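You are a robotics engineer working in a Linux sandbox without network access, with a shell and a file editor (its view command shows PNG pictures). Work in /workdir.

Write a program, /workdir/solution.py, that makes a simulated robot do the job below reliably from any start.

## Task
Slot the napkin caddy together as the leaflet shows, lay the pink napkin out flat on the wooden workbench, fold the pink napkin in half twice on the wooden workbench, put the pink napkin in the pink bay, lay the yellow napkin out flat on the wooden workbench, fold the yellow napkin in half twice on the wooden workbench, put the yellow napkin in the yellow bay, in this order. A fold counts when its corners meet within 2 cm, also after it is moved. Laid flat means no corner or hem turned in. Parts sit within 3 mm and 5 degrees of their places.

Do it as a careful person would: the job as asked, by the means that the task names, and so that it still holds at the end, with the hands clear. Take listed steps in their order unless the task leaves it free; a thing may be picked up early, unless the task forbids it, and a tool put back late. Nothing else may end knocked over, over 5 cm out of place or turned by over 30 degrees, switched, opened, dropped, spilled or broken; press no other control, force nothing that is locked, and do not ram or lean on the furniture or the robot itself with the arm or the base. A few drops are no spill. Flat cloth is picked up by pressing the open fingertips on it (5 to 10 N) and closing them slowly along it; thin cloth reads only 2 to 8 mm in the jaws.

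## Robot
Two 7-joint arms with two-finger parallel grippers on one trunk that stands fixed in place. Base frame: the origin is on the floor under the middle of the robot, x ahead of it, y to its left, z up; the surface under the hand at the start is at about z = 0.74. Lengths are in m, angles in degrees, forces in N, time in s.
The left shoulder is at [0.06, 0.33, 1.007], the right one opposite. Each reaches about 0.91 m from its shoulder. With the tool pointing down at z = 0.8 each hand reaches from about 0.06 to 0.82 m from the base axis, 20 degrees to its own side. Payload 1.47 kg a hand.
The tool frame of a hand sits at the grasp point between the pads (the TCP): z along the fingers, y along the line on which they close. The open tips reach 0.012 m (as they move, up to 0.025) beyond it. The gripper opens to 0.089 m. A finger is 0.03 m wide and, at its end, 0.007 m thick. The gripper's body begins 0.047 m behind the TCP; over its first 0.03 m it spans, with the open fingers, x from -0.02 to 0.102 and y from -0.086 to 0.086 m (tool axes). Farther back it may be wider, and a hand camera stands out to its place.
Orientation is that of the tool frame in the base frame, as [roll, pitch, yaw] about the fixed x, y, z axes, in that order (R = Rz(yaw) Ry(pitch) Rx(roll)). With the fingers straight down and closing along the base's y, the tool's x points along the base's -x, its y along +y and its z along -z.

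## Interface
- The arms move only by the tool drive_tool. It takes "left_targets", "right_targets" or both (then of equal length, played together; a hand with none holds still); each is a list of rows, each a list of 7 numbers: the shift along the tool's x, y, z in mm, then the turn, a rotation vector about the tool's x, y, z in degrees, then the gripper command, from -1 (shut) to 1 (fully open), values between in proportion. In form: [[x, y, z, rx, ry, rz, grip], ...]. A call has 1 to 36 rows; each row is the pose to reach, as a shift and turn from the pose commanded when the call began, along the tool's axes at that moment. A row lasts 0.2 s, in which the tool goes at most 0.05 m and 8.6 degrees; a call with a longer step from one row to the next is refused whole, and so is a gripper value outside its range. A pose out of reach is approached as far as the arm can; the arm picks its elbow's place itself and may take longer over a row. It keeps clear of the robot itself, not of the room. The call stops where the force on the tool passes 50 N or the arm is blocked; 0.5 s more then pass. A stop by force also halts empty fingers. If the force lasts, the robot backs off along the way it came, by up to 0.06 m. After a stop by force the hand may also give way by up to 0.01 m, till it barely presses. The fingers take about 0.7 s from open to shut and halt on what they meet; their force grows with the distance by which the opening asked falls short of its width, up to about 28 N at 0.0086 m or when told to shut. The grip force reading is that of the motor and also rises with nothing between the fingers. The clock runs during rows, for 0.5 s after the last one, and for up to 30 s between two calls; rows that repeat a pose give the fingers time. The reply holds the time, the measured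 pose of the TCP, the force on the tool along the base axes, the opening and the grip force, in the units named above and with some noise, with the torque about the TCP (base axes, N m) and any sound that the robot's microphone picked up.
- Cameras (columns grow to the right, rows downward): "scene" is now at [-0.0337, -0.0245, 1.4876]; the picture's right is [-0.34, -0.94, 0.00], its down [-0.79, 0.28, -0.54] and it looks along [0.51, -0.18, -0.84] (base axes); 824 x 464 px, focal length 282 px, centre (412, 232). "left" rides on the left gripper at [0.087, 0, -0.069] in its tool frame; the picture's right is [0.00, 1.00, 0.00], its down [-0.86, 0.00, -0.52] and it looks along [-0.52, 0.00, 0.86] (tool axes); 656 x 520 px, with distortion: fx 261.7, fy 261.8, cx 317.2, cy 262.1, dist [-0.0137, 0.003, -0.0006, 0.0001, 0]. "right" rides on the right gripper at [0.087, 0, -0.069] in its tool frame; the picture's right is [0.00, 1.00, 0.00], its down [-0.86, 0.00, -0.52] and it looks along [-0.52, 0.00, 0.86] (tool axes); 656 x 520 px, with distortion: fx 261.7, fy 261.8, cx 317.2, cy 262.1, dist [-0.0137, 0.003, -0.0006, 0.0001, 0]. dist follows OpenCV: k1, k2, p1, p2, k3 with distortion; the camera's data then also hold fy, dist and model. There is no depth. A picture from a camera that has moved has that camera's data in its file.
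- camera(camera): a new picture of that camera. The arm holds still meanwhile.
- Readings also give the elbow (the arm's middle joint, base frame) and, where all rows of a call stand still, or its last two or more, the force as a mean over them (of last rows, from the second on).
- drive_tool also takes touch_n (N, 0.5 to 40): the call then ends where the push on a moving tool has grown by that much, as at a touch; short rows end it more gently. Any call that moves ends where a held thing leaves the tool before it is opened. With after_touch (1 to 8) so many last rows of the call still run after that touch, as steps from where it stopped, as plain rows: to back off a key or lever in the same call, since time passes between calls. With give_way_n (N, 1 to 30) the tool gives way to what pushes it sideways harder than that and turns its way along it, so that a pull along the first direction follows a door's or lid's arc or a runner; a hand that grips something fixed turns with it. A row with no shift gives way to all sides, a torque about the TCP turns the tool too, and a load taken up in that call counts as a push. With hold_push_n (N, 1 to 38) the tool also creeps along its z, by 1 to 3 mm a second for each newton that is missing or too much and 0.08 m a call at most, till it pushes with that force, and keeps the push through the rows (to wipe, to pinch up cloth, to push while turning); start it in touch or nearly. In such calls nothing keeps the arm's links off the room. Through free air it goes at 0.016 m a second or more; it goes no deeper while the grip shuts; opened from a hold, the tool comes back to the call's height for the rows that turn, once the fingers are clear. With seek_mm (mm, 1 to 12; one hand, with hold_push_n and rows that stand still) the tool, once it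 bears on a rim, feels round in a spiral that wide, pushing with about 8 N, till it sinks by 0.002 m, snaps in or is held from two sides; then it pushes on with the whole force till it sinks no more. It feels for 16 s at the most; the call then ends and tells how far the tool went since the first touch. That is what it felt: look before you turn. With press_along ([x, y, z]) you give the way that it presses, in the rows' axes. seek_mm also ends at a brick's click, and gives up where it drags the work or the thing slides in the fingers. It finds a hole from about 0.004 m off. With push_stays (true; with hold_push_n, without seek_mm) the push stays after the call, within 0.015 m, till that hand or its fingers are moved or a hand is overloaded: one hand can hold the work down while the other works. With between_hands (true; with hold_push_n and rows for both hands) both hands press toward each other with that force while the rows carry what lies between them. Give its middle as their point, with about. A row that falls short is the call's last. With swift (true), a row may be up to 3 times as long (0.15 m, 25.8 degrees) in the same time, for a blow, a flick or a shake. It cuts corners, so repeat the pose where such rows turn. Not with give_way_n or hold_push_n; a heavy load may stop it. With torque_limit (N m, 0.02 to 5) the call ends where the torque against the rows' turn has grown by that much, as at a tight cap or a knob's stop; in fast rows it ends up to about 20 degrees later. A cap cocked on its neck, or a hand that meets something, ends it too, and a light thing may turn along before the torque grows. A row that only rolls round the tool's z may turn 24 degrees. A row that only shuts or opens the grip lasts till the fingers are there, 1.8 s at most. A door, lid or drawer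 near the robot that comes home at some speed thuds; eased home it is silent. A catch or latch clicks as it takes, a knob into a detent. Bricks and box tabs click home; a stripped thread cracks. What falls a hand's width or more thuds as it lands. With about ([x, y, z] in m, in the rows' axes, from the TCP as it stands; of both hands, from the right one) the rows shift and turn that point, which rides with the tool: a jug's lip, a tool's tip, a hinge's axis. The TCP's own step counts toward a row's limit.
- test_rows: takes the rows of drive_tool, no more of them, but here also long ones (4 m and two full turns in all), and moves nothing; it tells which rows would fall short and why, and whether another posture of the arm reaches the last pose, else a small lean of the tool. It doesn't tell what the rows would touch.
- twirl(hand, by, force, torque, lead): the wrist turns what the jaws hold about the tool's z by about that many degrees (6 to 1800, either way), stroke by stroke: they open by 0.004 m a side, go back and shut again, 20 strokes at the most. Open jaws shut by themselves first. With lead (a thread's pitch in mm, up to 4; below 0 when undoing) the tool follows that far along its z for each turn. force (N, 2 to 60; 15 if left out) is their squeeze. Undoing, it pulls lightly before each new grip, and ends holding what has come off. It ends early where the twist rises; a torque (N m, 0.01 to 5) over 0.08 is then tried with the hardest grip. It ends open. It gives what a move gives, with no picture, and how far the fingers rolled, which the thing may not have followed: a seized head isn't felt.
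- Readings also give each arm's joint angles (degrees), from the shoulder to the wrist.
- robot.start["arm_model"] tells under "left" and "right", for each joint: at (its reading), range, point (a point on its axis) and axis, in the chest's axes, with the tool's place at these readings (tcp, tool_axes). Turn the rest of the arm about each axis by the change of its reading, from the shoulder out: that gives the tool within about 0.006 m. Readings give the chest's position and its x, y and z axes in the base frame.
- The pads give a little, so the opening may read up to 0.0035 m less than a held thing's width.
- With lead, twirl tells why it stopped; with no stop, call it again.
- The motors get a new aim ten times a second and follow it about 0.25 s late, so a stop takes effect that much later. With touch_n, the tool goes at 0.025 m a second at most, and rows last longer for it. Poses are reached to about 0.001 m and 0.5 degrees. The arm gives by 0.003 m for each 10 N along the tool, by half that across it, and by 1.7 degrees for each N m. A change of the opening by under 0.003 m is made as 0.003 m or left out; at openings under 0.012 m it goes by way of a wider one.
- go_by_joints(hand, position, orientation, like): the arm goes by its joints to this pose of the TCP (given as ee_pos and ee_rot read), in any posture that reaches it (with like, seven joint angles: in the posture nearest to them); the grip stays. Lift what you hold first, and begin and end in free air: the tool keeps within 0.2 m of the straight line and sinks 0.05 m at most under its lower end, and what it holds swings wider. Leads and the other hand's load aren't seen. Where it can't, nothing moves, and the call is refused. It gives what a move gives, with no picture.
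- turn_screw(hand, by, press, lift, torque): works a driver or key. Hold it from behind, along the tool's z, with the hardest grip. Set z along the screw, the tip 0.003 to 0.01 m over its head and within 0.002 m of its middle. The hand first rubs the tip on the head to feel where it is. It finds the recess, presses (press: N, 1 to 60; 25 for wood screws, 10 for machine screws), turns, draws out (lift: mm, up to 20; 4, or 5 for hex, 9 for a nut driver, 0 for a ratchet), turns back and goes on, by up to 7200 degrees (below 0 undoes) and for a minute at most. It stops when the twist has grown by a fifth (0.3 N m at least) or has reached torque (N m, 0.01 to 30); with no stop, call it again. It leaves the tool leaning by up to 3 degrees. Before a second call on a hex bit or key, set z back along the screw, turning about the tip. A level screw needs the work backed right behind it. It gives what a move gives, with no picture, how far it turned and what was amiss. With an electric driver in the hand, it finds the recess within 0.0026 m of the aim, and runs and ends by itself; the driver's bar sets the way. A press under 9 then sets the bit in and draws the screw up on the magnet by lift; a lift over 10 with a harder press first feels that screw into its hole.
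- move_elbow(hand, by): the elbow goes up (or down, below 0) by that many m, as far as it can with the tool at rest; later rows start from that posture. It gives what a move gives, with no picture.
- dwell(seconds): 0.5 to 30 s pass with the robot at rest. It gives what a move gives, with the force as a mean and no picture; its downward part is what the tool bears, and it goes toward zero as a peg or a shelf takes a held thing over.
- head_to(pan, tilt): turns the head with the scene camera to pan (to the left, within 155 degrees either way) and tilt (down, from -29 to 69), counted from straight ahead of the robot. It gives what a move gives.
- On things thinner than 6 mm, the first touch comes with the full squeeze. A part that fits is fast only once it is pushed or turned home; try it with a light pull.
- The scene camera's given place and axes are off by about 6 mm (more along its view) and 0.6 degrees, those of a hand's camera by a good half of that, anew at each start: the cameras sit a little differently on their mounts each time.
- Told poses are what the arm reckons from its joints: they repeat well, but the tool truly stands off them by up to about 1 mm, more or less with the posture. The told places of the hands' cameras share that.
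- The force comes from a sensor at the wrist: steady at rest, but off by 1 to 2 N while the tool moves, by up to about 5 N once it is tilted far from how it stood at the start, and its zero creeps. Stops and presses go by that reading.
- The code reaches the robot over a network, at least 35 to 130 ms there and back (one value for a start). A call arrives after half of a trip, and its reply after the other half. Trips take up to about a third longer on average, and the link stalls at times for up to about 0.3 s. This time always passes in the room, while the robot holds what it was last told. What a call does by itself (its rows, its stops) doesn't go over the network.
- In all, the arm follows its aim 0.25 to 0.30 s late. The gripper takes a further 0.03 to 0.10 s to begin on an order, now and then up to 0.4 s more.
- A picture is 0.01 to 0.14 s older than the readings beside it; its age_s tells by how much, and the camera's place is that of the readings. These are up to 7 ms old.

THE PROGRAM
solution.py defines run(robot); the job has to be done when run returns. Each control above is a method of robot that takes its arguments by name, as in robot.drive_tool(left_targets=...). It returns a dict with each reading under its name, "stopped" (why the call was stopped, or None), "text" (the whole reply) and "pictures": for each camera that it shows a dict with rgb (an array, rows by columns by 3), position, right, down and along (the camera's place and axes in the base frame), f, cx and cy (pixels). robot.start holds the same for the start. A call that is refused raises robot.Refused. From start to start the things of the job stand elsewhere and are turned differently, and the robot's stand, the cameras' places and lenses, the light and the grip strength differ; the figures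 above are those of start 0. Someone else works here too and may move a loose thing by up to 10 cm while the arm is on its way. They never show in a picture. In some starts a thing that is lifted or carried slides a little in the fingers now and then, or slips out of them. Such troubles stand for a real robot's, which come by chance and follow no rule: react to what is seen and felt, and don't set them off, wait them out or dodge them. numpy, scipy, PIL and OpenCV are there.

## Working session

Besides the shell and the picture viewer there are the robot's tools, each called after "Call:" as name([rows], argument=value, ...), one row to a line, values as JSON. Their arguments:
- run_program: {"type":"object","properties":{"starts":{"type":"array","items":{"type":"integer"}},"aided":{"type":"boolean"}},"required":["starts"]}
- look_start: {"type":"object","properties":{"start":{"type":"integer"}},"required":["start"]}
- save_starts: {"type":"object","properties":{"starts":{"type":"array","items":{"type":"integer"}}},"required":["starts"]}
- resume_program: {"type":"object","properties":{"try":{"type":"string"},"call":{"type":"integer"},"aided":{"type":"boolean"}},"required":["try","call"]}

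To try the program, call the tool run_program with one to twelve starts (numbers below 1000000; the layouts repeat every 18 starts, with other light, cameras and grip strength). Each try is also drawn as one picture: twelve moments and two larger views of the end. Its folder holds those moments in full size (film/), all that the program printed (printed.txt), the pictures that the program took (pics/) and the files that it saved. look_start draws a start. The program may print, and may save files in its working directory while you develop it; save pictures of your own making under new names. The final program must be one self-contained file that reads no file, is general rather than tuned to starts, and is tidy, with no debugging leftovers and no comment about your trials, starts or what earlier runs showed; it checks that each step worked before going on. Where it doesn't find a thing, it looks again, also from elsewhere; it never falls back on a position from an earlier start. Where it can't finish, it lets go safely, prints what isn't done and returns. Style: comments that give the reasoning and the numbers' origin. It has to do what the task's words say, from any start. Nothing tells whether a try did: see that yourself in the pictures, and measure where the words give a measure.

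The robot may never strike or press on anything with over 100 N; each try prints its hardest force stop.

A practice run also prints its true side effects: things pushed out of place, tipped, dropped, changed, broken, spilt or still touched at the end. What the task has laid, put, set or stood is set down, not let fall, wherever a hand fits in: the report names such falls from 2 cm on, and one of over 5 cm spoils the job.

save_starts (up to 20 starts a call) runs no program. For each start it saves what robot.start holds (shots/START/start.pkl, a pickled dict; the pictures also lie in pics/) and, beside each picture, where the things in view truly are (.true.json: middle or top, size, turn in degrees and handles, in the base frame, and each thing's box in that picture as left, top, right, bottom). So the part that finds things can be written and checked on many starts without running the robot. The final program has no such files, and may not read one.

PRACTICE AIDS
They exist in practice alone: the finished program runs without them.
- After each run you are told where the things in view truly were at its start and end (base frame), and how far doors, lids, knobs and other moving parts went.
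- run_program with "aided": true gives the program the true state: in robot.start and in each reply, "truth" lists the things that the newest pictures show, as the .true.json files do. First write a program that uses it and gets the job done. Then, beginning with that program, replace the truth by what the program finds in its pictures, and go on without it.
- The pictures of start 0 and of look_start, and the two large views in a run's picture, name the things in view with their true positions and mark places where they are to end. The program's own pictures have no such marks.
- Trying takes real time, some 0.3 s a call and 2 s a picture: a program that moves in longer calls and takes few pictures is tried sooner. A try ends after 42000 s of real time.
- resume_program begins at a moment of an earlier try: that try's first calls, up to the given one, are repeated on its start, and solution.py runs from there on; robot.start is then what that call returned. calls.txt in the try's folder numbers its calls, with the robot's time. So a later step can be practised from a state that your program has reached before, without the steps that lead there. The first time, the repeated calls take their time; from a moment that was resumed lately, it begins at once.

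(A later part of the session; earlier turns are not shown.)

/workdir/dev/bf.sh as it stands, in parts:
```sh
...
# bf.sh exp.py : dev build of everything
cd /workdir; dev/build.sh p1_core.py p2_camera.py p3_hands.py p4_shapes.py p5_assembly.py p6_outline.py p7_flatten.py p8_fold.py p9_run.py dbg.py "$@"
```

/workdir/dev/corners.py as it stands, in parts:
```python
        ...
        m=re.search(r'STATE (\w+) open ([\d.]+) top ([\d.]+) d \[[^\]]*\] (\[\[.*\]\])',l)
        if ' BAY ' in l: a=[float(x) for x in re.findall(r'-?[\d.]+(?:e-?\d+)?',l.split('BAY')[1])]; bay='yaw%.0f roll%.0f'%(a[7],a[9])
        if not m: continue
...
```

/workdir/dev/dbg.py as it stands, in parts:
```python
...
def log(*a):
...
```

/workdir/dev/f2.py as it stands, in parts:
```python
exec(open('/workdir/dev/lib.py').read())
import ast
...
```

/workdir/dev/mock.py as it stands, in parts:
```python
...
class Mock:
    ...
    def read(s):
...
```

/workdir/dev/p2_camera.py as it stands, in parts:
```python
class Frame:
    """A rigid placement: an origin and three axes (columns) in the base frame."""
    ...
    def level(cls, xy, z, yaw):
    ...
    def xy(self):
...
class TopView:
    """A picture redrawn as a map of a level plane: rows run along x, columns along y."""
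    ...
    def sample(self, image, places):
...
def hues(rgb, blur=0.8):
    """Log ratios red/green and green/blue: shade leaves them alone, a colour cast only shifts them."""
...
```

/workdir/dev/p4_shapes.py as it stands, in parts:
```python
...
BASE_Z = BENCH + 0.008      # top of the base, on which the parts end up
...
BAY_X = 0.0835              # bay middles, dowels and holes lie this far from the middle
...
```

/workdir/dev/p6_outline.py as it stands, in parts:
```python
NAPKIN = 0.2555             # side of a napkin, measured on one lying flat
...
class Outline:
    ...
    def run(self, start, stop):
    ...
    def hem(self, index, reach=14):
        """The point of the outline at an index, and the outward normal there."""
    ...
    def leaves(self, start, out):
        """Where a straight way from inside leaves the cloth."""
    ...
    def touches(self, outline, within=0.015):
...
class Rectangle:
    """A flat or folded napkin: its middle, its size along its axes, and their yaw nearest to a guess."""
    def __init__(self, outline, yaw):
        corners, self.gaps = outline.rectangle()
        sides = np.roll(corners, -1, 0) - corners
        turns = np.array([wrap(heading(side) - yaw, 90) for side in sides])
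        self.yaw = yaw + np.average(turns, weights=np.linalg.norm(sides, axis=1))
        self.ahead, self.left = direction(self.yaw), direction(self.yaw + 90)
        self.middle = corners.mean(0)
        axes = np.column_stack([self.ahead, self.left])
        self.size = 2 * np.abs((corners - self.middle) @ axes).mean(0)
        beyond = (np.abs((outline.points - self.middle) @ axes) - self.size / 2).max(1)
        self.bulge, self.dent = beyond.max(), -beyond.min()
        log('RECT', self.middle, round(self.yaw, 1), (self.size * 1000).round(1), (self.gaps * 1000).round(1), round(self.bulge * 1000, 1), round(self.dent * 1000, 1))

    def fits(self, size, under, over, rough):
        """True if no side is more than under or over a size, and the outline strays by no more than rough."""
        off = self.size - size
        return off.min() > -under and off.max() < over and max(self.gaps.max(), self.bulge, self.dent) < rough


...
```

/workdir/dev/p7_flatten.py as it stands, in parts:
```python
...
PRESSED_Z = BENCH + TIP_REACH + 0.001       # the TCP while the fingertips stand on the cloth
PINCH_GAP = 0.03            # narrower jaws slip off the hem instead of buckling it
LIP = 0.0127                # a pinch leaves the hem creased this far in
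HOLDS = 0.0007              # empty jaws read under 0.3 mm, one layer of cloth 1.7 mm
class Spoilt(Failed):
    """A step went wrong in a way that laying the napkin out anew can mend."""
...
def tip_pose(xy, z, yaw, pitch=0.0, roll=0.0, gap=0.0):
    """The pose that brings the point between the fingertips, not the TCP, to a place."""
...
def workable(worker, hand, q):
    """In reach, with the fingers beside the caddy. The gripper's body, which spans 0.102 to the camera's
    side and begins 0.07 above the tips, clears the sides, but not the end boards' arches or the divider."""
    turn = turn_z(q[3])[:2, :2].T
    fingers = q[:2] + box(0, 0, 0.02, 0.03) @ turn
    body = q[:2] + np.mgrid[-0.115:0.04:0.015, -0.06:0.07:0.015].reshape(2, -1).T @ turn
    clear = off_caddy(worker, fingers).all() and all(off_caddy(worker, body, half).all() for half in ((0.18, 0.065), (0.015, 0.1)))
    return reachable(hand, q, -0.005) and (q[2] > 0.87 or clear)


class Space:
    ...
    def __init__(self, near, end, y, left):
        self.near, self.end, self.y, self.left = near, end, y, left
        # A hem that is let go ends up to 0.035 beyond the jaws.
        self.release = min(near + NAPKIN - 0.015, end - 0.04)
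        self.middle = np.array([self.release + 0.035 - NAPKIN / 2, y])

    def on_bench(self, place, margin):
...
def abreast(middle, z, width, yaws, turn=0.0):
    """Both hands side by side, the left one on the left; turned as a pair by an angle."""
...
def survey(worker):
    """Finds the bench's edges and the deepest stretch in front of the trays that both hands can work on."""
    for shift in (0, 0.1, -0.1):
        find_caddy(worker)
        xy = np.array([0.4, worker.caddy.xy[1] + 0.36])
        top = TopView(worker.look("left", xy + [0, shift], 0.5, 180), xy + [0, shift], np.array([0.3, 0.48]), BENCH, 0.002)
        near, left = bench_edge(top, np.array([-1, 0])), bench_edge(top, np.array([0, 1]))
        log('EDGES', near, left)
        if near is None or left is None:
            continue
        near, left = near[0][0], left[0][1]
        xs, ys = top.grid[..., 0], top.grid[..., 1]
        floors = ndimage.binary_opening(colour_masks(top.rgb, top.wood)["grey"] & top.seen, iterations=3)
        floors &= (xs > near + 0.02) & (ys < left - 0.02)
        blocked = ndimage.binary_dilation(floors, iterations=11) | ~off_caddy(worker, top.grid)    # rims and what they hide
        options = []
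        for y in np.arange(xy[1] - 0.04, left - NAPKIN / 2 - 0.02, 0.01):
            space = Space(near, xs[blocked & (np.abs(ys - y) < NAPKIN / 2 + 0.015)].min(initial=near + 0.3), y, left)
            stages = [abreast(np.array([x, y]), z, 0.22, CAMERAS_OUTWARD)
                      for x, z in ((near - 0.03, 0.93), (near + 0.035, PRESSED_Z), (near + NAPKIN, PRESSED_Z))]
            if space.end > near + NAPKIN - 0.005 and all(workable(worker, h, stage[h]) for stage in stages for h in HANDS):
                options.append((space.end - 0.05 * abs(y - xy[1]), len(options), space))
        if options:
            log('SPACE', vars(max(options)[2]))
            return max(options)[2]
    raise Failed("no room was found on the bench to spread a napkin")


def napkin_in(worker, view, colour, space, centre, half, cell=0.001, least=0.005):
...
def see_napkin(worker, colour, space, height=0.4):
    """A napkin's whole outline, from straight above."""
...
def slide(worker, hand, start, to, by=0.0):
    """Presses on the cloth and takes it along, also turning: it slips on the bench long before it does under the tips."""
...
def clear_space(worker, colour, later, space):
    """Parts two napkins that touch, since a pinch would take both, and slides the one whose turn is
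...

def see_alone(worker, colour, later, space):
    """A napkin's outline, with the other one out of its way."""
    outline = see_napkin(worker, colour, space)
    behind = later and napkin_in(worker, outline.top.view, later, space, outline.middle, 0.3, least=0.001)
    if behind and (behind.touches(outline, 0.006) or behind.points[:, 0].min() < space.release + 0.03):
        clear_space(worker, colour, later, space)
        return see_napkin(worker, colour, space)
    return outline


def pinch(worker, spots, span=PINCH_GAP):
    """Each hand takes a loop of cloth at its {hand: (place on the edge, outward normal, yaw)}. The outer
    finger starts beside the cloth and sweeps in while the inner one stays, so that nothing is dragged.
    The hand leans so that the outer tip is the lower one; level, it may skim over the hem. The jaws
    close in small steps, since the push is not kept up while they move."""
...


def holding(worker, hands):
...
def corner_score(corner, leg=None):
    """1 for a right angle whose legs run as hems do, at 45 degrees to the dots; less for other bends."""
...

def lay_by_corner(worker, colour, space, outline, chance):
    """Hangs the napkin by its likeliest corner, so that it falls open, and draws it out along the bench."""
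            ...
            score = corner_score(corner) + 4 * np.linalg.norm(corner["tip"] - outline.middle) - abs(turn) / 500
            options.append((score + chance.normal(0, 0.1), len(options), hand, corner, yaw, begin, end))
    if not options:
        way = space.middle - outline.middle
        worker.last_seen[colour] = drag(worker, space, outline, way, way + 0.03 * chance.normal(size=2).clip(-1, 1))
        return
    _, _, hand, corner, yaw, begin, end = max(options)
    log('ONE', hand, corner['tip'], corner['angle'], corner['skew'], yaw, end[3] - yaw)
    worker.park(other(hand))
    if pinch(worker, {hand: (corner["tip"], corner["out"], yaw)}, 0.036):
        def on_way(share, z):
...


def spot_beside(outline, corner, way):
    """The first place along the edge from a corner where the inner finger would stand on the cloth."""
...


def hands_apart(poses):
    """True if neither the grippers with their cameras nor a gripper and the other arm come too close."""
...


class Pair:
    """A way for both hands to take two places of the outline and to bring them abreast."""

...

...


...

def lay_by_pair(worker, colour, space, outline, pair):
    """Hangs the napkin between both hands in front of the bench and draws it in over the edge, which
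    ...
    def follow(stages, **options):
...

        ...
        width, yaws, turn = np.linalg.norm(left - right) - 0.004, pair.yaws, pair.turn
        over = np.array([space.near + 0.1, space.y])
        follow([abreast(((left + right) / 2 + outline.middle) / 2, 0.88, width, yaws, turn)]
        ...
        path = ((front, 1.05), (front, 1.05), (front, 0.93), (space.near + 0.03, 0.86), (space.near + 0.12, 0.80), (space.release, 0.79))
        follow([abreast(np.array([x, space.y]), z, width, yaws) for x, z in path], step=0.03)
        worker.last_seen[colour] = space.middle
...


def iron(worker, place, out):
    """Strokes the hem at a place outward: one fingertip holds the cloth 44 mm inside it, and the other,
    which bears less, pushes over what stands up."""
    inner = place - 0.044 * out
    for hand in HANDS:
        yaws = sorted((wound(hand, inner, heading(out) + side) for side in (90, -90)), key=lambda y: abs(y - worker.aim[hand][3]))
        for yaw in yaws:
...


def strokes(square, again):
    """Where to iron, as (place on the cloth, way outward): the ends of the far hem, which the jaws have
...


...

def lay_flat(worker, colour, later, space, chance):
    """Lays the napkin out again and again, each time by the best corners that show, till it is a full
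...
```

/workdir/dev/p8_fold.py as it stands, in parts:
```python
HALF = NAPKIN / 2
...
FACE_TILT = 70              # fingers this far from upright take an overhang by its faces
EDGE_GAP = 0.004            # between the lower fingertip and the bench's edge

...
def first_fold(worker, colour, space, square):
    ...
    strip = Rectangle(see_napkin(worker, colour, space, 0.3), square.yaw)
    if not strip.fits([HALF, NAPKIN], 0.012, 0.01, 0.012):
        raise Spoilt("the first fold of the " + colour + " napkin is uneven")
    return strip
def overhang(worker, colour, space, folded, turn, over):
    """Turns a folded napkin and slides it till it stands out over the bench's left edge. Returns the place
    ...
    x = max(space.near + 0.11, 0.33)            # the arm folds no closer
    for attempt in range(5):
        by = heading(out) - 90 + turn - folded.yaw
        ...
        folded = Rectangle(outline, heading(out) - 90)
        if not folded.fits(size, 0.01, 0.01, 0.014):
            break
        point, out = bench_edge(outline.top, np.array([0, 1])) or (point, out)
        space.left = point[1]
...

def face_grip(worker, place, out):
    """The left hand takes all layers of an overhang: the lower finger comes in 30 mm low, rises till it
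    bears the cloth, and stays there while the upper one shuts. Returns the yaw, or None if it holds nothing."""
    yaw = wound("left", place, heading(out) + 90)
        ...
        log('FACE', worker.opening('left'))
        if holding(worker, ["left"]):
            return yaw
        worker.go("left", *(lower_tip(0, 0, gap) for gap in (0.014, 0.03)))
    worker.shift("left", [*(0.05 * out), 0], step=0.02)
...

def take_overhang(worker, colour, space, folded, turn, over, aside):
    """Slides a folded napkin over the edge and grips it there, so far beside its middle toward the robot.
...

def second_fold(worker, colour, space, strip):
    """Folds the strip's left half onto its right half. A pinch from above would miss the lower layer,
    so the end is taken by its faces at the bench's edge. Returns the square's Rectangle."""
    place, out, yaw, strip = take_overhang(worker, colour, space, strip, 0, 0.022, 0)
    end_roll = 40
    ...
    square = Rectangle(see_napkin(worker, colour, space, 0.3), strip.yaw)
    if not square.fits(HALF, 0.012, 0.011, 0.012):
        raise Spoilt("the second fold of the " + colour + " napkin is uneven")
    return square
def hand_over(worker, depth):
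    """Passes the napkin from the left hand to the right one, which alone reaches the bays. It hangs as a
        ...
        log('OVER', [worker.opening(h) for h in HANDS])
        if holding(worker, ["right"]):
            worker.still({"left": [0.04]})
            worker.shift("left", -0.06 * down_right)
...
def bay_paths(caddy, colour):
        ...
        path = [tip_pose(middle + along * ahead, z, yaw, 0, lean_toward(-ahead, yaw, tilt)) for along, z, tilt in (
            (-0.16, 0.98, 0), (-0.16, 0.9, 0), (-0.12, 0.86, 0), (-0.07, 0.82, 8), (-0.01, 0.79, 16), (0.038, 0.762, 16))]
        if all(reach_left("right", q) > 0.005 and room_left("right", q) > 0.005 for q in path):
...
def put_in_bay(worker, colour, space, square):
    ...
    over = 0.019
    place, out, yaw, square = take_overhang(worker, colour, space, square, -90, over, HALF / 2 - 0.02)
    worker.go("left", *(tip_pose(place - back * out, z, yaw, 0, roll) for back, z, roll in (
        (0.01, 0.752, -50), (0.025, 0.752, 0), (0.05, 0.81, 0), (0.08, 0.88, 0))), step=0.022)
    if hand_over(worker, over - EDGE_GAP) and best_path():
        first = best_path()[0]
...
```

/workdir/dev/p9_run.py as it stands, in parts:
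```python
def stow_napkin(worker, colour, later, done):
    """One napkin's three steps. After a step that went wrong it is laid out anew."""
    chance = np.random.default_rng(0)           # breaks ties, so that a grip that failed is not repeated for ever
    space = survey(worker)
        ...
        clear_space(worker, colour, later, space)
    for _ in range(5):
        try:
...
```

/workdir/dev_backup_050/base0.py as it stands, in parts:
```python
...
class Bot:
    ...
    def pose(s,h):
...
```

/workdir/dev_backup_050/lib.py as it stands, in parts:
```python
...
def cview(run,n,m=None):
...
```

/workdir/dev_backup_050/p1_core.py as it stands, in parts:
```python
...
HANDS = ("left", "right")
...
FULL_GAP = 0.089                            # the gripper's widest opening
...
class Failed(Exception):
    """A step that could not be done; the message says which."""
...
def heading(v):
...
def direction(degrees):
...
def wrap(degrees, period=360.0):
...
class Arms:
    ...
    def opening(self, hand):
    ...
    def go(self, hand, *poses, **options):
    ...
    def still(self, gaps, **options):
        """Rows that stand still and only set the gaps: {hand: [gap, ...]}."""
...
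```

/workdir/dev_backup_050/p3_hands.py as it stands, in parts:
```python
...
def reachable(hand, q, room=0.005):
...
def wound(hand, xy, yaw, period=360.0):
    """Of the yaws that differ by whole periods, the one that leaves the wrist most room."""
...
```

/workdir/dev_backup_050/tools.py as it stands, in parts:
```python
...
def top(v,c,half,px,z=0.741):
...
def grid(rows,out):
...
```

```bash
cd /workdir && cp -r dev dev_backup_051 && python3 - <<'EOF'
import re
def sub(path, old, new):
    s=open(path).read(); assert s.count(old)==1,(path,old,s.count(old)); open(path,'w').write(s.replace(old,new))
def between(path, a, b, new):
    s=open(path).read(); i=s.index(a); j=s.index(b,i) if b else len(s); open(path,'w').write(s[:i]+new+s[j:])
P6,P7,P8,P9=['dev/'+n for n in ('p6_outline.py','p7_flatten.py','p8_fold.py','p9_run.py')]

# ---- rectangle: spans
between(P6,'        beyond = (np.abs((outline.points','    def fits(','''        self.points = (outline.points - self.middle) @ axes
        beyond = (np.abs(self.points) - self.size / 2).max(1)
        self.bulge, self.dent = beyond.max(), -beyond.min()
        log('RECT', self.middle, round(self.yaw, 1), (self.size * 1000).round(1), (self.gaps * 1000).round(1), round(self.bulge * 1000, 1), round(self.dent * 1000, 1), 'spans', (1000 * np.array([self.end_spans(0), self.end_spans(1)])).round().ravel())

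    def span(self, axis, aside):
        """The cloth's extent along an axis, so far beside the middle."""
        band = self.points[np.abs(self.points[:, 1 - axis] - aside) < 0.008, axis]
        return np.median(band[band > 0]) - np.median(band[band < 0]) if (band > 0).any() and (band < 0).any() else 0.0

    def end_spans(self, axis):
        """The extent along an axis close to either side, where the corners show in it."""
        return np.array([self.span(axis, side * (self.size[1 - axis] / 2 - 0.02)) for side in (1, -1)])

''')

# ---- flatten
sub(P7,'return reachable(hand, q, -0.005) and','return reachable(hand, q, -0.01) and')
sub(P7,'''        self.near, self.end, self.y, self.left = near, end, y, left
''','''        self.near, self.end, self.y, self.left = near, end, y, left
        self.other_napkin = np.inf          # the x at which it begins
''')
sub(P7,'.min(initial=near + 0.3), y, left)','.min(initial=near + 0.35), y, left)')
sub(P7,'options.append((space.end - 0.05 * abs(y - xy[1]), len(options), space))','options.append((min(space.end, near + 0.3) - 0.05 * abs(y - xy[1]), len(options), space))')
between(P7,'def see_alone(','def pinch(','''def see_alone(worker, colour, later, space):
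    """A napkin's outline, with the other one out of its way."""
    for cleared in (False, True):
        outline = see_napkin(worker, colour, space)
        behind = later and napkin_in(worker, outline.top.view, later, space, outline.middle, 0.3, least=0.001)
        space.other_napkin = behind.points[:, 0].min() if behind else np.inf
        if cleared or not (outline.touches(behind, 0.006) or space.other_napkin < space.release + 0.03):
            return outline
        clear_space(worker, colour, later, space)


''')
sub(P7,'def lay_by_corner(worker, colour, space, outline, chance):','def lay_by_corner(worker, colour, space, outline, inset, chance):')
sub(P7,'options.append((score + chance.normal(0, 0.1), len(options), hand, corner, yaw, begin, end))','options.append((score + 2 * chance(), len(options), hand, corner, yaw, begin, end))')
sub(P7,'way + 0.03 * chance.normal(size=2).clip(-1, 1))','way + np.clip([chance(), chance()], -0.03, 0.03))')
sub(P7,'''{hand: (corner["tip"], corner["out"], yaw)}, 0.036)''','''{hand: (corner["tip"] - inset * corner["out"], corner["out"], yaw)}, 0.036)''')
sub(P7,"log('ONE', hand,","log('ONE', inset, hand,")
between(P7,'def spot_beside(','def hands_apart(','''def spot_beside(outline, index, way, inset):
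    """The first place along the edge from a corner where the inner finger would stand on the cloth."""
    for along in range(16, 70, 3):
        place, normal = outline.hem(index + way * along, 11)
        place = place - inset * normal
        finger = place - (PINCH_GAP + 0.001) * normal + np.linspace(-0.012, 0.012, 7)[:, None] * [-normal[1], normal[0]]
        if outline.top.sample(outline.mask, finger).mean() > 0.7:
            break
    return place, normal


''')
between(P7,'class Pair:','def lay_by_pair(','''def lane(space, width):
    """The y along which two hands lay a napkin. The left one has no room to spare toward its shoulder."""
    return space.y - max(width - 0.22, 0) / 2


class Pair:
    """A way for both hands to take two places of the outline and to bring them abreast."""

    def __init__(self, ends, flips):
        self.turn, self.width = wrap(heading(ends[0][0] - ends[1][0]) - 90), np.linalg.norm(ends[0][0] - ends[1][0])
        self.spots = {h: (*end, wound(h, end[0], heading(end[1]) + flip)) for h, end, flip in zip(HANDS, ends, flips)}
        self.yaws = {h: spot[2] - self.turn - wrap(spot[2] - self.turn - 90, 180) for h, spot in self.spots.items()}
        self.turns_over = (ends[0][1] + ends[1][1]) @ direction(self.turn) < 0
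        cameras_inward = (wrap(self.yaws["left"]) > 0) + (wrap(self.yaws["right"]) < 0)
        self.cost = abs(self.turn) / 300 + 0.1 * cameras_inward

    def possible(self, worker, space):
        y = lane(space, self.width)
        stages = [{h: pose(place, PRESSED_Z, yaw, 0, 0, 0) for h, (place, _, yaw) in self.spots.items()},
                  abreast(np.array([space.near - 0.03, y]), 0.93, self.width, self.yaws),
                  abreast(np.array([space.release, y]), 0.79, self.width, self.yaws)]
        return abs(self.turn) < 125 and all(hands_apart(s) and all(workable(worker, h, s[h]) for h in HANDS) for s in stages)


def likely_hems(outline):
    """Stretches of the outline as (first index, last index, score): 2.6 for a whole hem between two corners."""
    corners = outline.corners()
    for a, b in itertools.permutations(corners, 2):
        length = np.linalg.norm(a["tip"] - b["tip"])
        yield a["index"], b["index"], corner_score(a, 1) + corner_score(b, 0) + 0.6 * np.exp(-((length - 0.245) / 0.02) ** 2)
    for corner in corners:          # the hem's other corner may be hidden
        yield corner["index"], corner["index"] + 225, corner_score(corner, 1)
        yield corner["index"] - 225, corner["index"], corner_score(corner, 0)


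def best_pair(worker, outline, space, inset, may_finish, chance):
    """The stretch of outline that is most like a hem: its score and the Pair that takes it. Pinches leave
    ridges. Only the last lay should turn the napkin over, which makes all of them hollows; these later
    point into the folds instead of holding the corners apart. A doubled napkin is turned over
    each time, so that its open side gets its turn."""
    options = []
    for first, last, score in likely_hems(outline):
        length = np.linalg.norm(outline.run(first, first + 1) - outline.run(last, last + 1))
        way_round = 0.001 * ((last - first) % len(outline.points))
        ends = spot_beside(outline, first, 1, inset), spot_beside(outline, last, -1, inset)
        if not 0.15 < length < 0.32 or way_round > 1.3 * length or not all(space.on_bench(p + 0.006 * n, 0.003) for p, n in ends):
            continue
        score -= way_round / length - 1
        luck = chance()
        for order, flips in itertools.product((ends, ends[::-1]), itertools.product((90, -90), repeat=2)):
            pair = Pair(order, flips)
            if pair.possible(worker, space):
                liking = pair.turns_over * (0.6 if inset or (may_finish and score > 2.1) else -0.5)
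                options.append((score + liking - pair.cost + luck, len(options), score, pair))
    return max(options)[2:] if options else (0, None)


''')
sub(P7,'over = np.array([space.near + 0.1, space.y])','over = np.array([space.near + 0.1, lane(space, width)])')
sub(P7,'follow([abreast(np.array([x, space.y]), z, width, yaws) for x, z in path], step=0.03)','follow([abreast(np.array([x, lane(space, width)]), z, width, yaws) for x, z in path], step=0.03)')
sub(P7,'''    inner = place - 0.044 * out
    for hand in HANDS:
''','''    inner = place - 0.044 * out
    for hand in HANDS if place[1] < 0.1 else ["left"]:          # farther left, the arms get in each other's way
''')
between(P7,'def strokes(',None,'''def strokes(square, sides, again):
    """Where to iron, as (place on the cloth, way outward). At first the ends of the hems that the jaws have
    creased; if that was not enough, wherever the napkin is still short."""
    axes = square.ahead, square.left
    if again:
        lines = [(axis, aside) for axis in (0, 1) for aside in (-0.11, -0.055, 0, 0.055, 0.11) if square.span(axis, aside) < NAPKIN - 0.006]
    else:
        lines = itertools.product((0, 1) if sides else (0,), (-0.11, 0.11))
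    return [(square.middle + aside * axes[1 - axis], way * axes[axis]) for axis, aside in lines for way in (-1, 1)]


def smooth_out(worker, colour, space, outline, sides):
    """Irons a napkin that lies open. Returns its Rectangle if it then is a full square, else None."""
    square = Rectangle(outline, 0)
    for again in (False, True):
        if not square.fits(NAPKIN, 0.03, 0.01, 0.03):
            break
        # The fingers need 0.033 beyond the far hem's crease, and both hands work best square to the robot.
        crowded = square.middle[0] + square.size[0] / 2 - again * LIP + 0.033 - min(space.end, space.other_napkin)
        if crowded > 0.004 or abs(square.yaw) > 8:
            start = pose(square.middle, 0, wound("left", square.middle, square.yaw, 180), 0, 0, FULL_GAP)
            slide(worker, "left", start, square.middle - [max(crowded, 0), 0], -square.yaw)
            outline = see_napkin(worker, colour, space)
            square = Rectangle(outline, 0)
        for start, out in strokes(square, sides, again):
            iron(worker, outline.leaves(start, out), out)
        outline = see_napkin(worker, colour, space)
        square = Rectangle(outline, 0)
        # A hem or corner that is turned in takes a whole lip's width, 12 mm, off the outline.
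        if square.fits(NAPKIN, 0.008, 0.006, 0.008):
            return square
    return None


def lay_flat(worker, colour, later, space, doubled, dice):
    """Lays the napkin out again and again, each time by the best corners that show, till it is a full
    square. Returns its Rectangle; the far hem is then left with a low lip that points outward."""
    laid, by_corner, stuck, area = None, False, int(doubled), 0
    for attempt in range(20):
        outline = see_alone(worker, colour, later, space)
        turned_over = laid is not None and laid.turns_over
        if turned_over and not stuck and Rectangle(outline, 0).fits(NAPKIN, 0.03, 0.01, 0.03):
            square = smooth_out(worker, colour, space, outline, abs(laid.turn) > 45)
            if square:
                return square
            outline = see_alone(worker, colour, later, space)
        # A napkin that stays small is doubled along the edge taken. A pinch inside the edge gets the top layer alone.
        before, area = area, outline.area / NAPKIN ** 2
        stuck = 0 if area > 0.7 or by_corner or (laid and area > before + 0.05) else stuck + bool(laid)
        inset = 0.015 * bool(stuck)

        def chance():               # grows, so that a grip that keeps failing is not chosen for ever
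            return dice.normal(0, 0.04 + 0.015 * attempt)
        score, pair = best_pair(worker, outline, space, inset, not turned_over, chance)
        log('PAIR', score, stuck)
        by_corner = pair is None or stuck > 2 or score < (0.3 if by_corner else 2.0 if area < 0.42 else 0.9)
        if by_corner:
            lay_by_corner(worker, colour, space, outline, inset, chance)
        laid = pair if not by_corner and lay_by_pair(worker, colour, space, outline, pair) else None
    raise Failed("the " + colour + " napkin could not be laid flat")
''')

# ---- fold
sub(P8,'''EDGE_GAP = 0.004 ''','''FOUR_LAYERS = 0.0026        # in the jaws four layers read about 3.1 mm, two 2.2 mm
EDGE_GAP = 0.004 ''')
sub(P8,'''    if not strip.fits([HALF, NAPKIN], 0.012, 0.01, 0.012):
''','''    # Corners that miss each other by 12 mm make the strip 6 mm too wide at that end.
    if not strip.fits([HALF, NAPKIN], 0.012, 0.01, 0.012) or np.abs(strip.end_spans(0) - 0.1265).max() > 0.0065:
''')
sub(P8,'''        if not folded.fits(size, 0.01, 0.01, 0.014):
            break
''','''        if not folded.fits(size, [0.01, 0.025], 0.01, 0.018):
            break
        # What stands out droops and looks short, so the other end tells where the napkin lies.
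        folded.middle, folded.size[1] = folded.middle + (size[1] - folded.size[1]) / 2 * folded.left, size[1]
''')
sub(P6,'return off.min() > -under and off.max() < over','return (off + under).min() > 0 and off.max() < over')
sub(P8,'''def face_grip(worker, place, out):''','''def face_grip(worker, place, out, least):''')
sub(P8,'''Returns the yaw, or None if it holds nothing."""''','''Returns the yaw, or None if it holds too little."""''')
sub(P8,'''        if holding(worker, ["left"]):
            return yaw
''','''        if worker.opening("left") > least:
            return yaw
''')
between(P8,'def take_overhang(','def second_fold(','''def take_overhang(worker, colour, space, folded, turn, over, aside, least):
    """Slides a folded napkin over the edge and grips it there, so far beside its middle toward the robot.
    Returns the gripped place, the edge's outward normal, the hand's yaw and the napkin's Rectangle."""
    for attempt in range(3):
        place, out, folded = overhang(worker, colour, space, folded, turn * (attempt == 0), over + 0.003 * attempt)
        place = place - aside * folded.ahead
        yaw = face_grip(worker, place, out, least)
        if yaw is not None:
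            return place, out, yaw, folded
    raise Spoilt("the " + colour + " napkin could not be gripped at the bench's edge")


''')
sub(P8,'strip, 0, 0.022, 0)','strip, 0, 0.022, 0, HOLDS)')
sub(P8,'''    if not square.fits(HALF, 0.012, 0.011, 0.012):
''','''    if not square.fits(HALF, 0.012, 0.011, 0.012) or max(*square.end_spans(0), *square.end_spans(1)) > HALF + 0.008:
''')
sub(P8,'''        if holding(worker, ["right"]):
            worker.still({"left": [0.04]})''','''        if worker.opening("right") > FOUR_LAYERS:
            worker.still({"left": [0.04]})''')
sub(P8,'(0.038, 0.762, 16))]','(0.038, 0.768, 16))]')
between(P8,'    place, out, yaw, square = take_overhang(worker, colour, space, square, -90','    if hand_over(','''    place, out, yaw, square = take_overhang(worker, colour, space, square, -90, over, HALF / 2 - 0.02, FOUR_LAYERS)
    # The hand comes upright only as the napkin does, since a bend at the jaws would stagger the layers.
    worker.go("left", *(tip_pose(place - back * out, z, yaw, 0, roll) for back, z, roll in (
        (0.005, 0.765, -65), (0.02, 0.8, -45), (0.05, 0.84, -22), (0.08, 0.88, 0))), step=0.022)
''')
sub(P9,'chance = np.random.default_rng(0)           # breaks ties, so that a grip that failed is not repeated for ever','dice = np.random.default_rng(0)')
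sub(P9,'for _ in range(5):','for attempt in range(5):')
sub(P9,'lay_flat(worker, colour, later, space, chance)','lay_flat(worker, colour, later, space, attempt > 0, dice)')
EOF
cat dev/t1.py | head -40; grep -h "FACE\|OVER" runs/051_*/log.txt | sed -E 's/^\[[^]]*\] //' | tr '\n' ';'; for r in runs/051_*; do grep -B3 "STATE INBAY" $r/log.txt | grep -o "pic v[0-9]*" | tr '\n' ' '; echo $r; done
```

```text
exec(open('/workdir/dev/tools.py').read())
for p in ('p3_hands','p4_shapes'): exec(open(f'/workdir/dev/{p}.py').read())
import time
def draw(v,shape,fr,pts):
    im=cv2.resize(v.rgb,None,fx=2,fy=2)
    for P,c in ((shape.edges[:,:3],(255,0,0)),(pts,(0,255,0))):
        for u in v.project(fr.out(P)): cv2.circle(im,tuple((u*2+0.5).round().astype(int).tolist()),1,c,-1)
    return im
if __name__=='__main__':
  for r in ['010_start11','010_start12','010_start20']:
    D=lambda n:load(f'runs/{r}/v{n:03d}.png')
    t=time.time(); sv=D(1)['view']
    for sh in (BASE,SIDE,BOARD_TRAY):
        b,s=search(sv,sh,(0.55,-0.2),np.array([0.4,0.75]),0.005); print(r,sh.name,b.origin,b.yaw,s,time.time()-t)
        if sh is BASE: base=b
    vs=[D(n)['view'] for n in (3,4,5,6,8,9,10,11)]
    base,m=calibrate(vs,base); print(base.origin,base.yaw,m,time.time()-t)
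    for v in vs:
        f,p=fit(v,BASE,base); print('  ',v.camera,(base.into(f.origin)*1000).round(2),round(f.yaw-base.yaw,3),len(p),np.std(misses(v,f,edge_hits(v,BASE,f,0.001))).round(2))
    pickle.dump((base.origin,base.yaw,m),open(f'runs/{r}/cal.pk','wb'))
FACE 0.0024;FACE 0.0031;OVER [0.0031, 0.0031];FACE 0.0024;FACE 0.0037;OVER [0.0031, 0.0031];FACE 0.0024;FACE 0.0035;OVER [0.0032, 0.0032];FACE 0.0024;FACE 0.0032;OVER [0.0032, 0.0032];FACE 0.002;FACE 0.0029;OVER [0.0023, 0.002];FACE 0.0023;FACE 0.0032;OVER [0.0029, 0.0032];FACE 0.0024;FACE 0.0029;OVER [0.0029, 0.0033];FACE 0.0024;FACE 0.0033;OVER [0.0033, 0.0033];FACE 0.0024;FACE 0.0031;OVER [0.0031, 0.0031];FACE 0.0091;FACE 0.0041;OVER [0.0029, 0.0031];FACE 0.0019;FACE 0.0032;OVER [0.0032, 0.0032];FACE 0.0026;FACE 0.0032;OVER [0.0029, 0.0032];FACE 0.002;FACE 0.0032;OVER [0.0032, 0.0032];FACE 0.0024;FACE 0.0032;OVER [0.0032, 0.0032];pic v075 pic v090 runs/051_start101
runs/051_start102
runs/051_start104
pic v059 pic v075 runs/051_start106
pic v067 pic v082 runs/051_start90
pic v061 pic v096 runs/051_start91
pic v057 pic v092 runs/051_start93
pic v064 pic v079 runs/051_start95
pic v052 pic v069 runs/051_start98
runs/051_start99
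```

```bash
cd /workdir && cat dev/tools.py | head -40; python3 dev/mont.py dev/v.png 4 1.0 runs/051_start101/v075.png@130,20,510,330 runs/051_start101/v090.png@130,20,510,330 runs/051_start106/v059.png@130,20,510,330 runs/051_start106/v075.png@130,20,510,330 runs/051_start90/v067.png@130,20,510,330 runs/051_start90/v082.png@130,20,510,330 runs/051_start93/v057.png@130,20,510,330 runs/051_start93/v092.png@130,20,510,330
```

```text
import pickle,glob,sys,os,re
exec(open('/workdir/dev/p1_core.py').read()); exec(open('/workdir/dev/p2_camera.py').read())
np.set_printoptions(precision=4, suppress=True, linewidth=200)
def load(f):
    d=pickle.load(open(f[:-4]+'.pkl','rb')); p=dict(d['cam']); p['rgb']=cv2.imread(f[:-4]+'.png')[:,:,::-1].copy(); d['pic']=p; d['view']=View(p,d['name']); return d
def thing(d,n):
    for t in d['truth'] or []:
        if t['name']==n: return t
def top(v,c,half,px,z=0.741):
    g=(np.arange(px)-px/2+0.5)*2*half/px
    X,Y=np.meshgrid(c[0]-g,c[1]-g,indexing='ij')
    uv=v.project(np.stack([X,Y,np.full_like(X,z)],-1)).astype(np.float32)
    return cv2.remap(v.rgb,uv[...,0],uv[...,1],cv2.INTER_LINEAR), lambda p:(int(px/2-(p[1]-c[1])*px/2/half),int(px/2-(p[0]-c[0])*px/2/half))
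def grid(rows,out):
    w=max(sum(i.shape[1] for i in r) for r in rows if r)
    R=[np.hstack(r) for r in rows if r]
    cv2.imwrite(out,np.vstack([cv2.copyMakeBorder(r,0,2,0,w-r.shape[1],0) for r in R])[:,:,::-1])
```

View /workdir/dev/v.png

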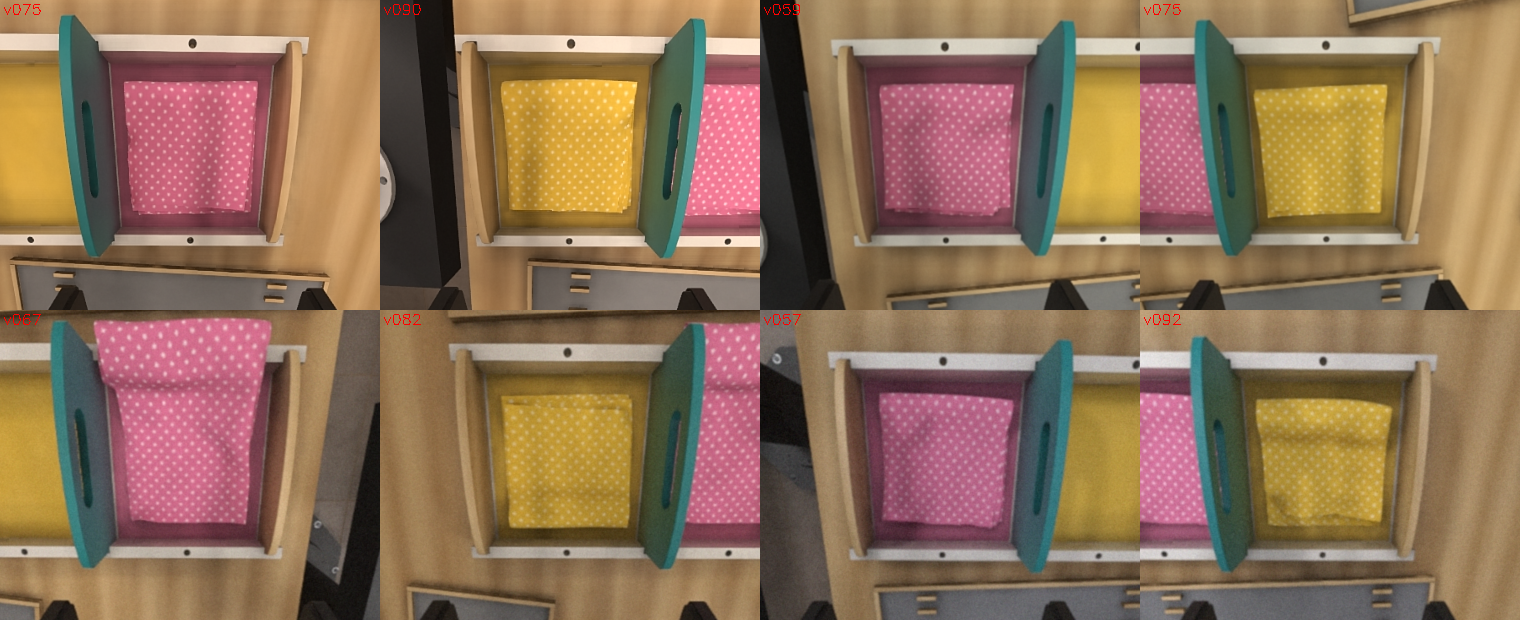

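```bash
cd /workdir && python3 dev/corners.py runs/051_*; cat > dev/b1.py <<'EOF'
exec(open('/workdir/dev/lib.py').read())
rows=[]
for r,n,col in [(101,75,'pink'),(101,90,'yellow'),(106,59,'pink'),(106,75,'yellow'),(90,67,'pink'),(90,82,'yellow'),(93,57,'pink'),(93,92,'yellow'),(91,61,'pink'),(91,96,'yellow'),(95,64,'pink'),(95,79,'yellow'),(98,52,'pink'),(98,69,'yellow')]:
    run=f'runs/051_start{r}'; d=cview(run,n); v=d['view']
    l=[x for x in open(run+'/log.txt') if ' BAY ' in x][-1]; a=[float(x) for x in re.findall(r'-?[\d.]+(?:e-?\d+)?',l.split('BAY')[1])]
    caddy=Frame.level(a[:2],BASE_Z,a[3]); xy=caddy.out([BAY_X if col=='yellow' else -BAY_X,0,0])[:2]
    top=TopView(v,xy,0.13,BASE_Z+0.007)
    red,green=hues(top.rgb,0.6); pale=-np.abs(red-green)
    hp=ndimage.gaussian_filter(pale,1)-ndimage.grey_opening(ndimage.gaussian_filter(pale,1),size=(7,7))
    log_=ndimage.gaussian_filter(pale,1.2)-ndimage.gaussian_filter(pale,2.4)
    g=lambda im,k:np.repeat(np.clip(im*k,0,255).astype(np.uint8)[...,None],3,2)
    br=np.log(ndimage.gaussian_filter(top.rgb[...,0].astype(float),0.8)+4)
    rows.append(np.vstack([top.rgb,g(hp,1200),g(br-np.median(br[100:160,100:160])+0.5,400)]))
grid([rows[:7],rows[7:]],'dev/v.png')
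EOF
python3 dev/b1.py
```

```text
art101 flat 9/7/0/10 f1 1/8/0/6 f2 7/2/16/1 16 | held ['8', '18'] | bay 7/1/17/0 [[-3,3],[3,-3],[-2,11],[2,-3]] 3D 22 2D 15 yaw-177 roll16
art101 flat 0/10/0/0 f1 13/1/0/0 f2 1/0/9/0 10 | held ['11', '25'] | bay 8/6/0/8 [[2,2],[-2,-2],[8,5],[-8,-2]] 3D 19 2D 17 yaw3 roll-16
art106 flat 3/7/0/0 f1 11/2/0/0 f2 2/1/10/0 18 | held ['15', '26'] | bay 2/3/0/4 [[-3,-4],[2,1],[15,5],[-2,-1]] 3D 20 2D 20 yaw-0 roll-16
art106 flat 10/12/9/6 f1 7/5/5/6 f2 6/5/6/4 9 | held ['9', '71'] | bay 7/4/7/4 [[0,-2],[0,0],[0,8],[4,0]] 3D 10 2D 10 yaw-180 roll16
tart90 flat 0/6/7/9 f1 13/5/5/4 f2 1/0/19/1 39 | held ['217', '124'] | bay 0/4/-1/4 [[18,-78],[2,54],[-22,-50],[-2,50]] 3D 132 2D 132 yaw-360 roll16
tart90 flat 10/10/12/0 f1 8/1/6/0 f2 2/1/3/0 13 | held ['14', '12'] | bay 3/0/3/0 [[-1,0],[-1,0],[1,12],[1,-4]] 3D 16 2D 16 yaw-180 roll16
tart91 flat 10/9/0/1 f1 0/2/0/2 f2 5/2/9/2 8 | held ['6', '29'] | bay 0/4/0/6 [[2,0],[-2,0],[8,6],[-6,0]] 3D 16 2D 15 yaw0 roll-16
tart91 flat 11/10/0/9 f1 0/5/0/5 f2 4/2/17/1 17 | held ['7', '16'] | bay 4/1/16/0 [[-4,0],[1,0],[3,12],[-1,-2]] 3D 22 2D 15 yaw-180 roll16
tart93 flat 10/15/7/0 f1 0/3/0/0 f2 4/2/5/0 7 | held ['7', '24'] | bay 0/2/0/12 [[-2,-4],[2,0],[9,4],[-4,0]] 3D 18 2D 14 yaw0 roll-16
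tart93 flat 0/12/0/10 f1 10/9/0/8 f2 2/2/15/1 16 | held ['39', '37'] | bay 4/3/19/2 [[1,2],[-1,-2],[19,24],[-1,-4]] 3D 38 2D 34 yaw-180 roll16
tart95 flat 11/6/2/0 f1 6/9/0/0 f2 8/5/14/0 14 | held ['6', '25'] | bay 2/5/0/16 [[2,0],[-2,-5],[5,1],[-4,0]] 3D 18 2D 9 yaw-0 roll-16
tart95 flat 9/5/1/0 f1 1/4/0/0 f2 3/3/4/0 12 | held ['16', '18'] | bay 3/2/4/0 [[0,0],[0,-6],[-6,1],[10,0]] 3D 16 2D 15 yaw-180 roll16
tart98 flat 0/12/-1/9 f1 -1/6/-1/5 f2 5/0/6/0 8 | held ['8', '20'] | bay 1/5/0/4 [[5,0],[-3,0],[3,4],[-12,0]] 3D 17 2D 17 yaw-5 roll-16
tart98 flat 7/10/-5/-1 f1 6/-2/0/-1 f2 7/0/9/-1 14 | held ['8', '16'] | bay 7/0/7/-1 [[0,0],[0,-7],[-2,2],[4,0]] 3D 12 2D 9 yaw-185 roll16
```

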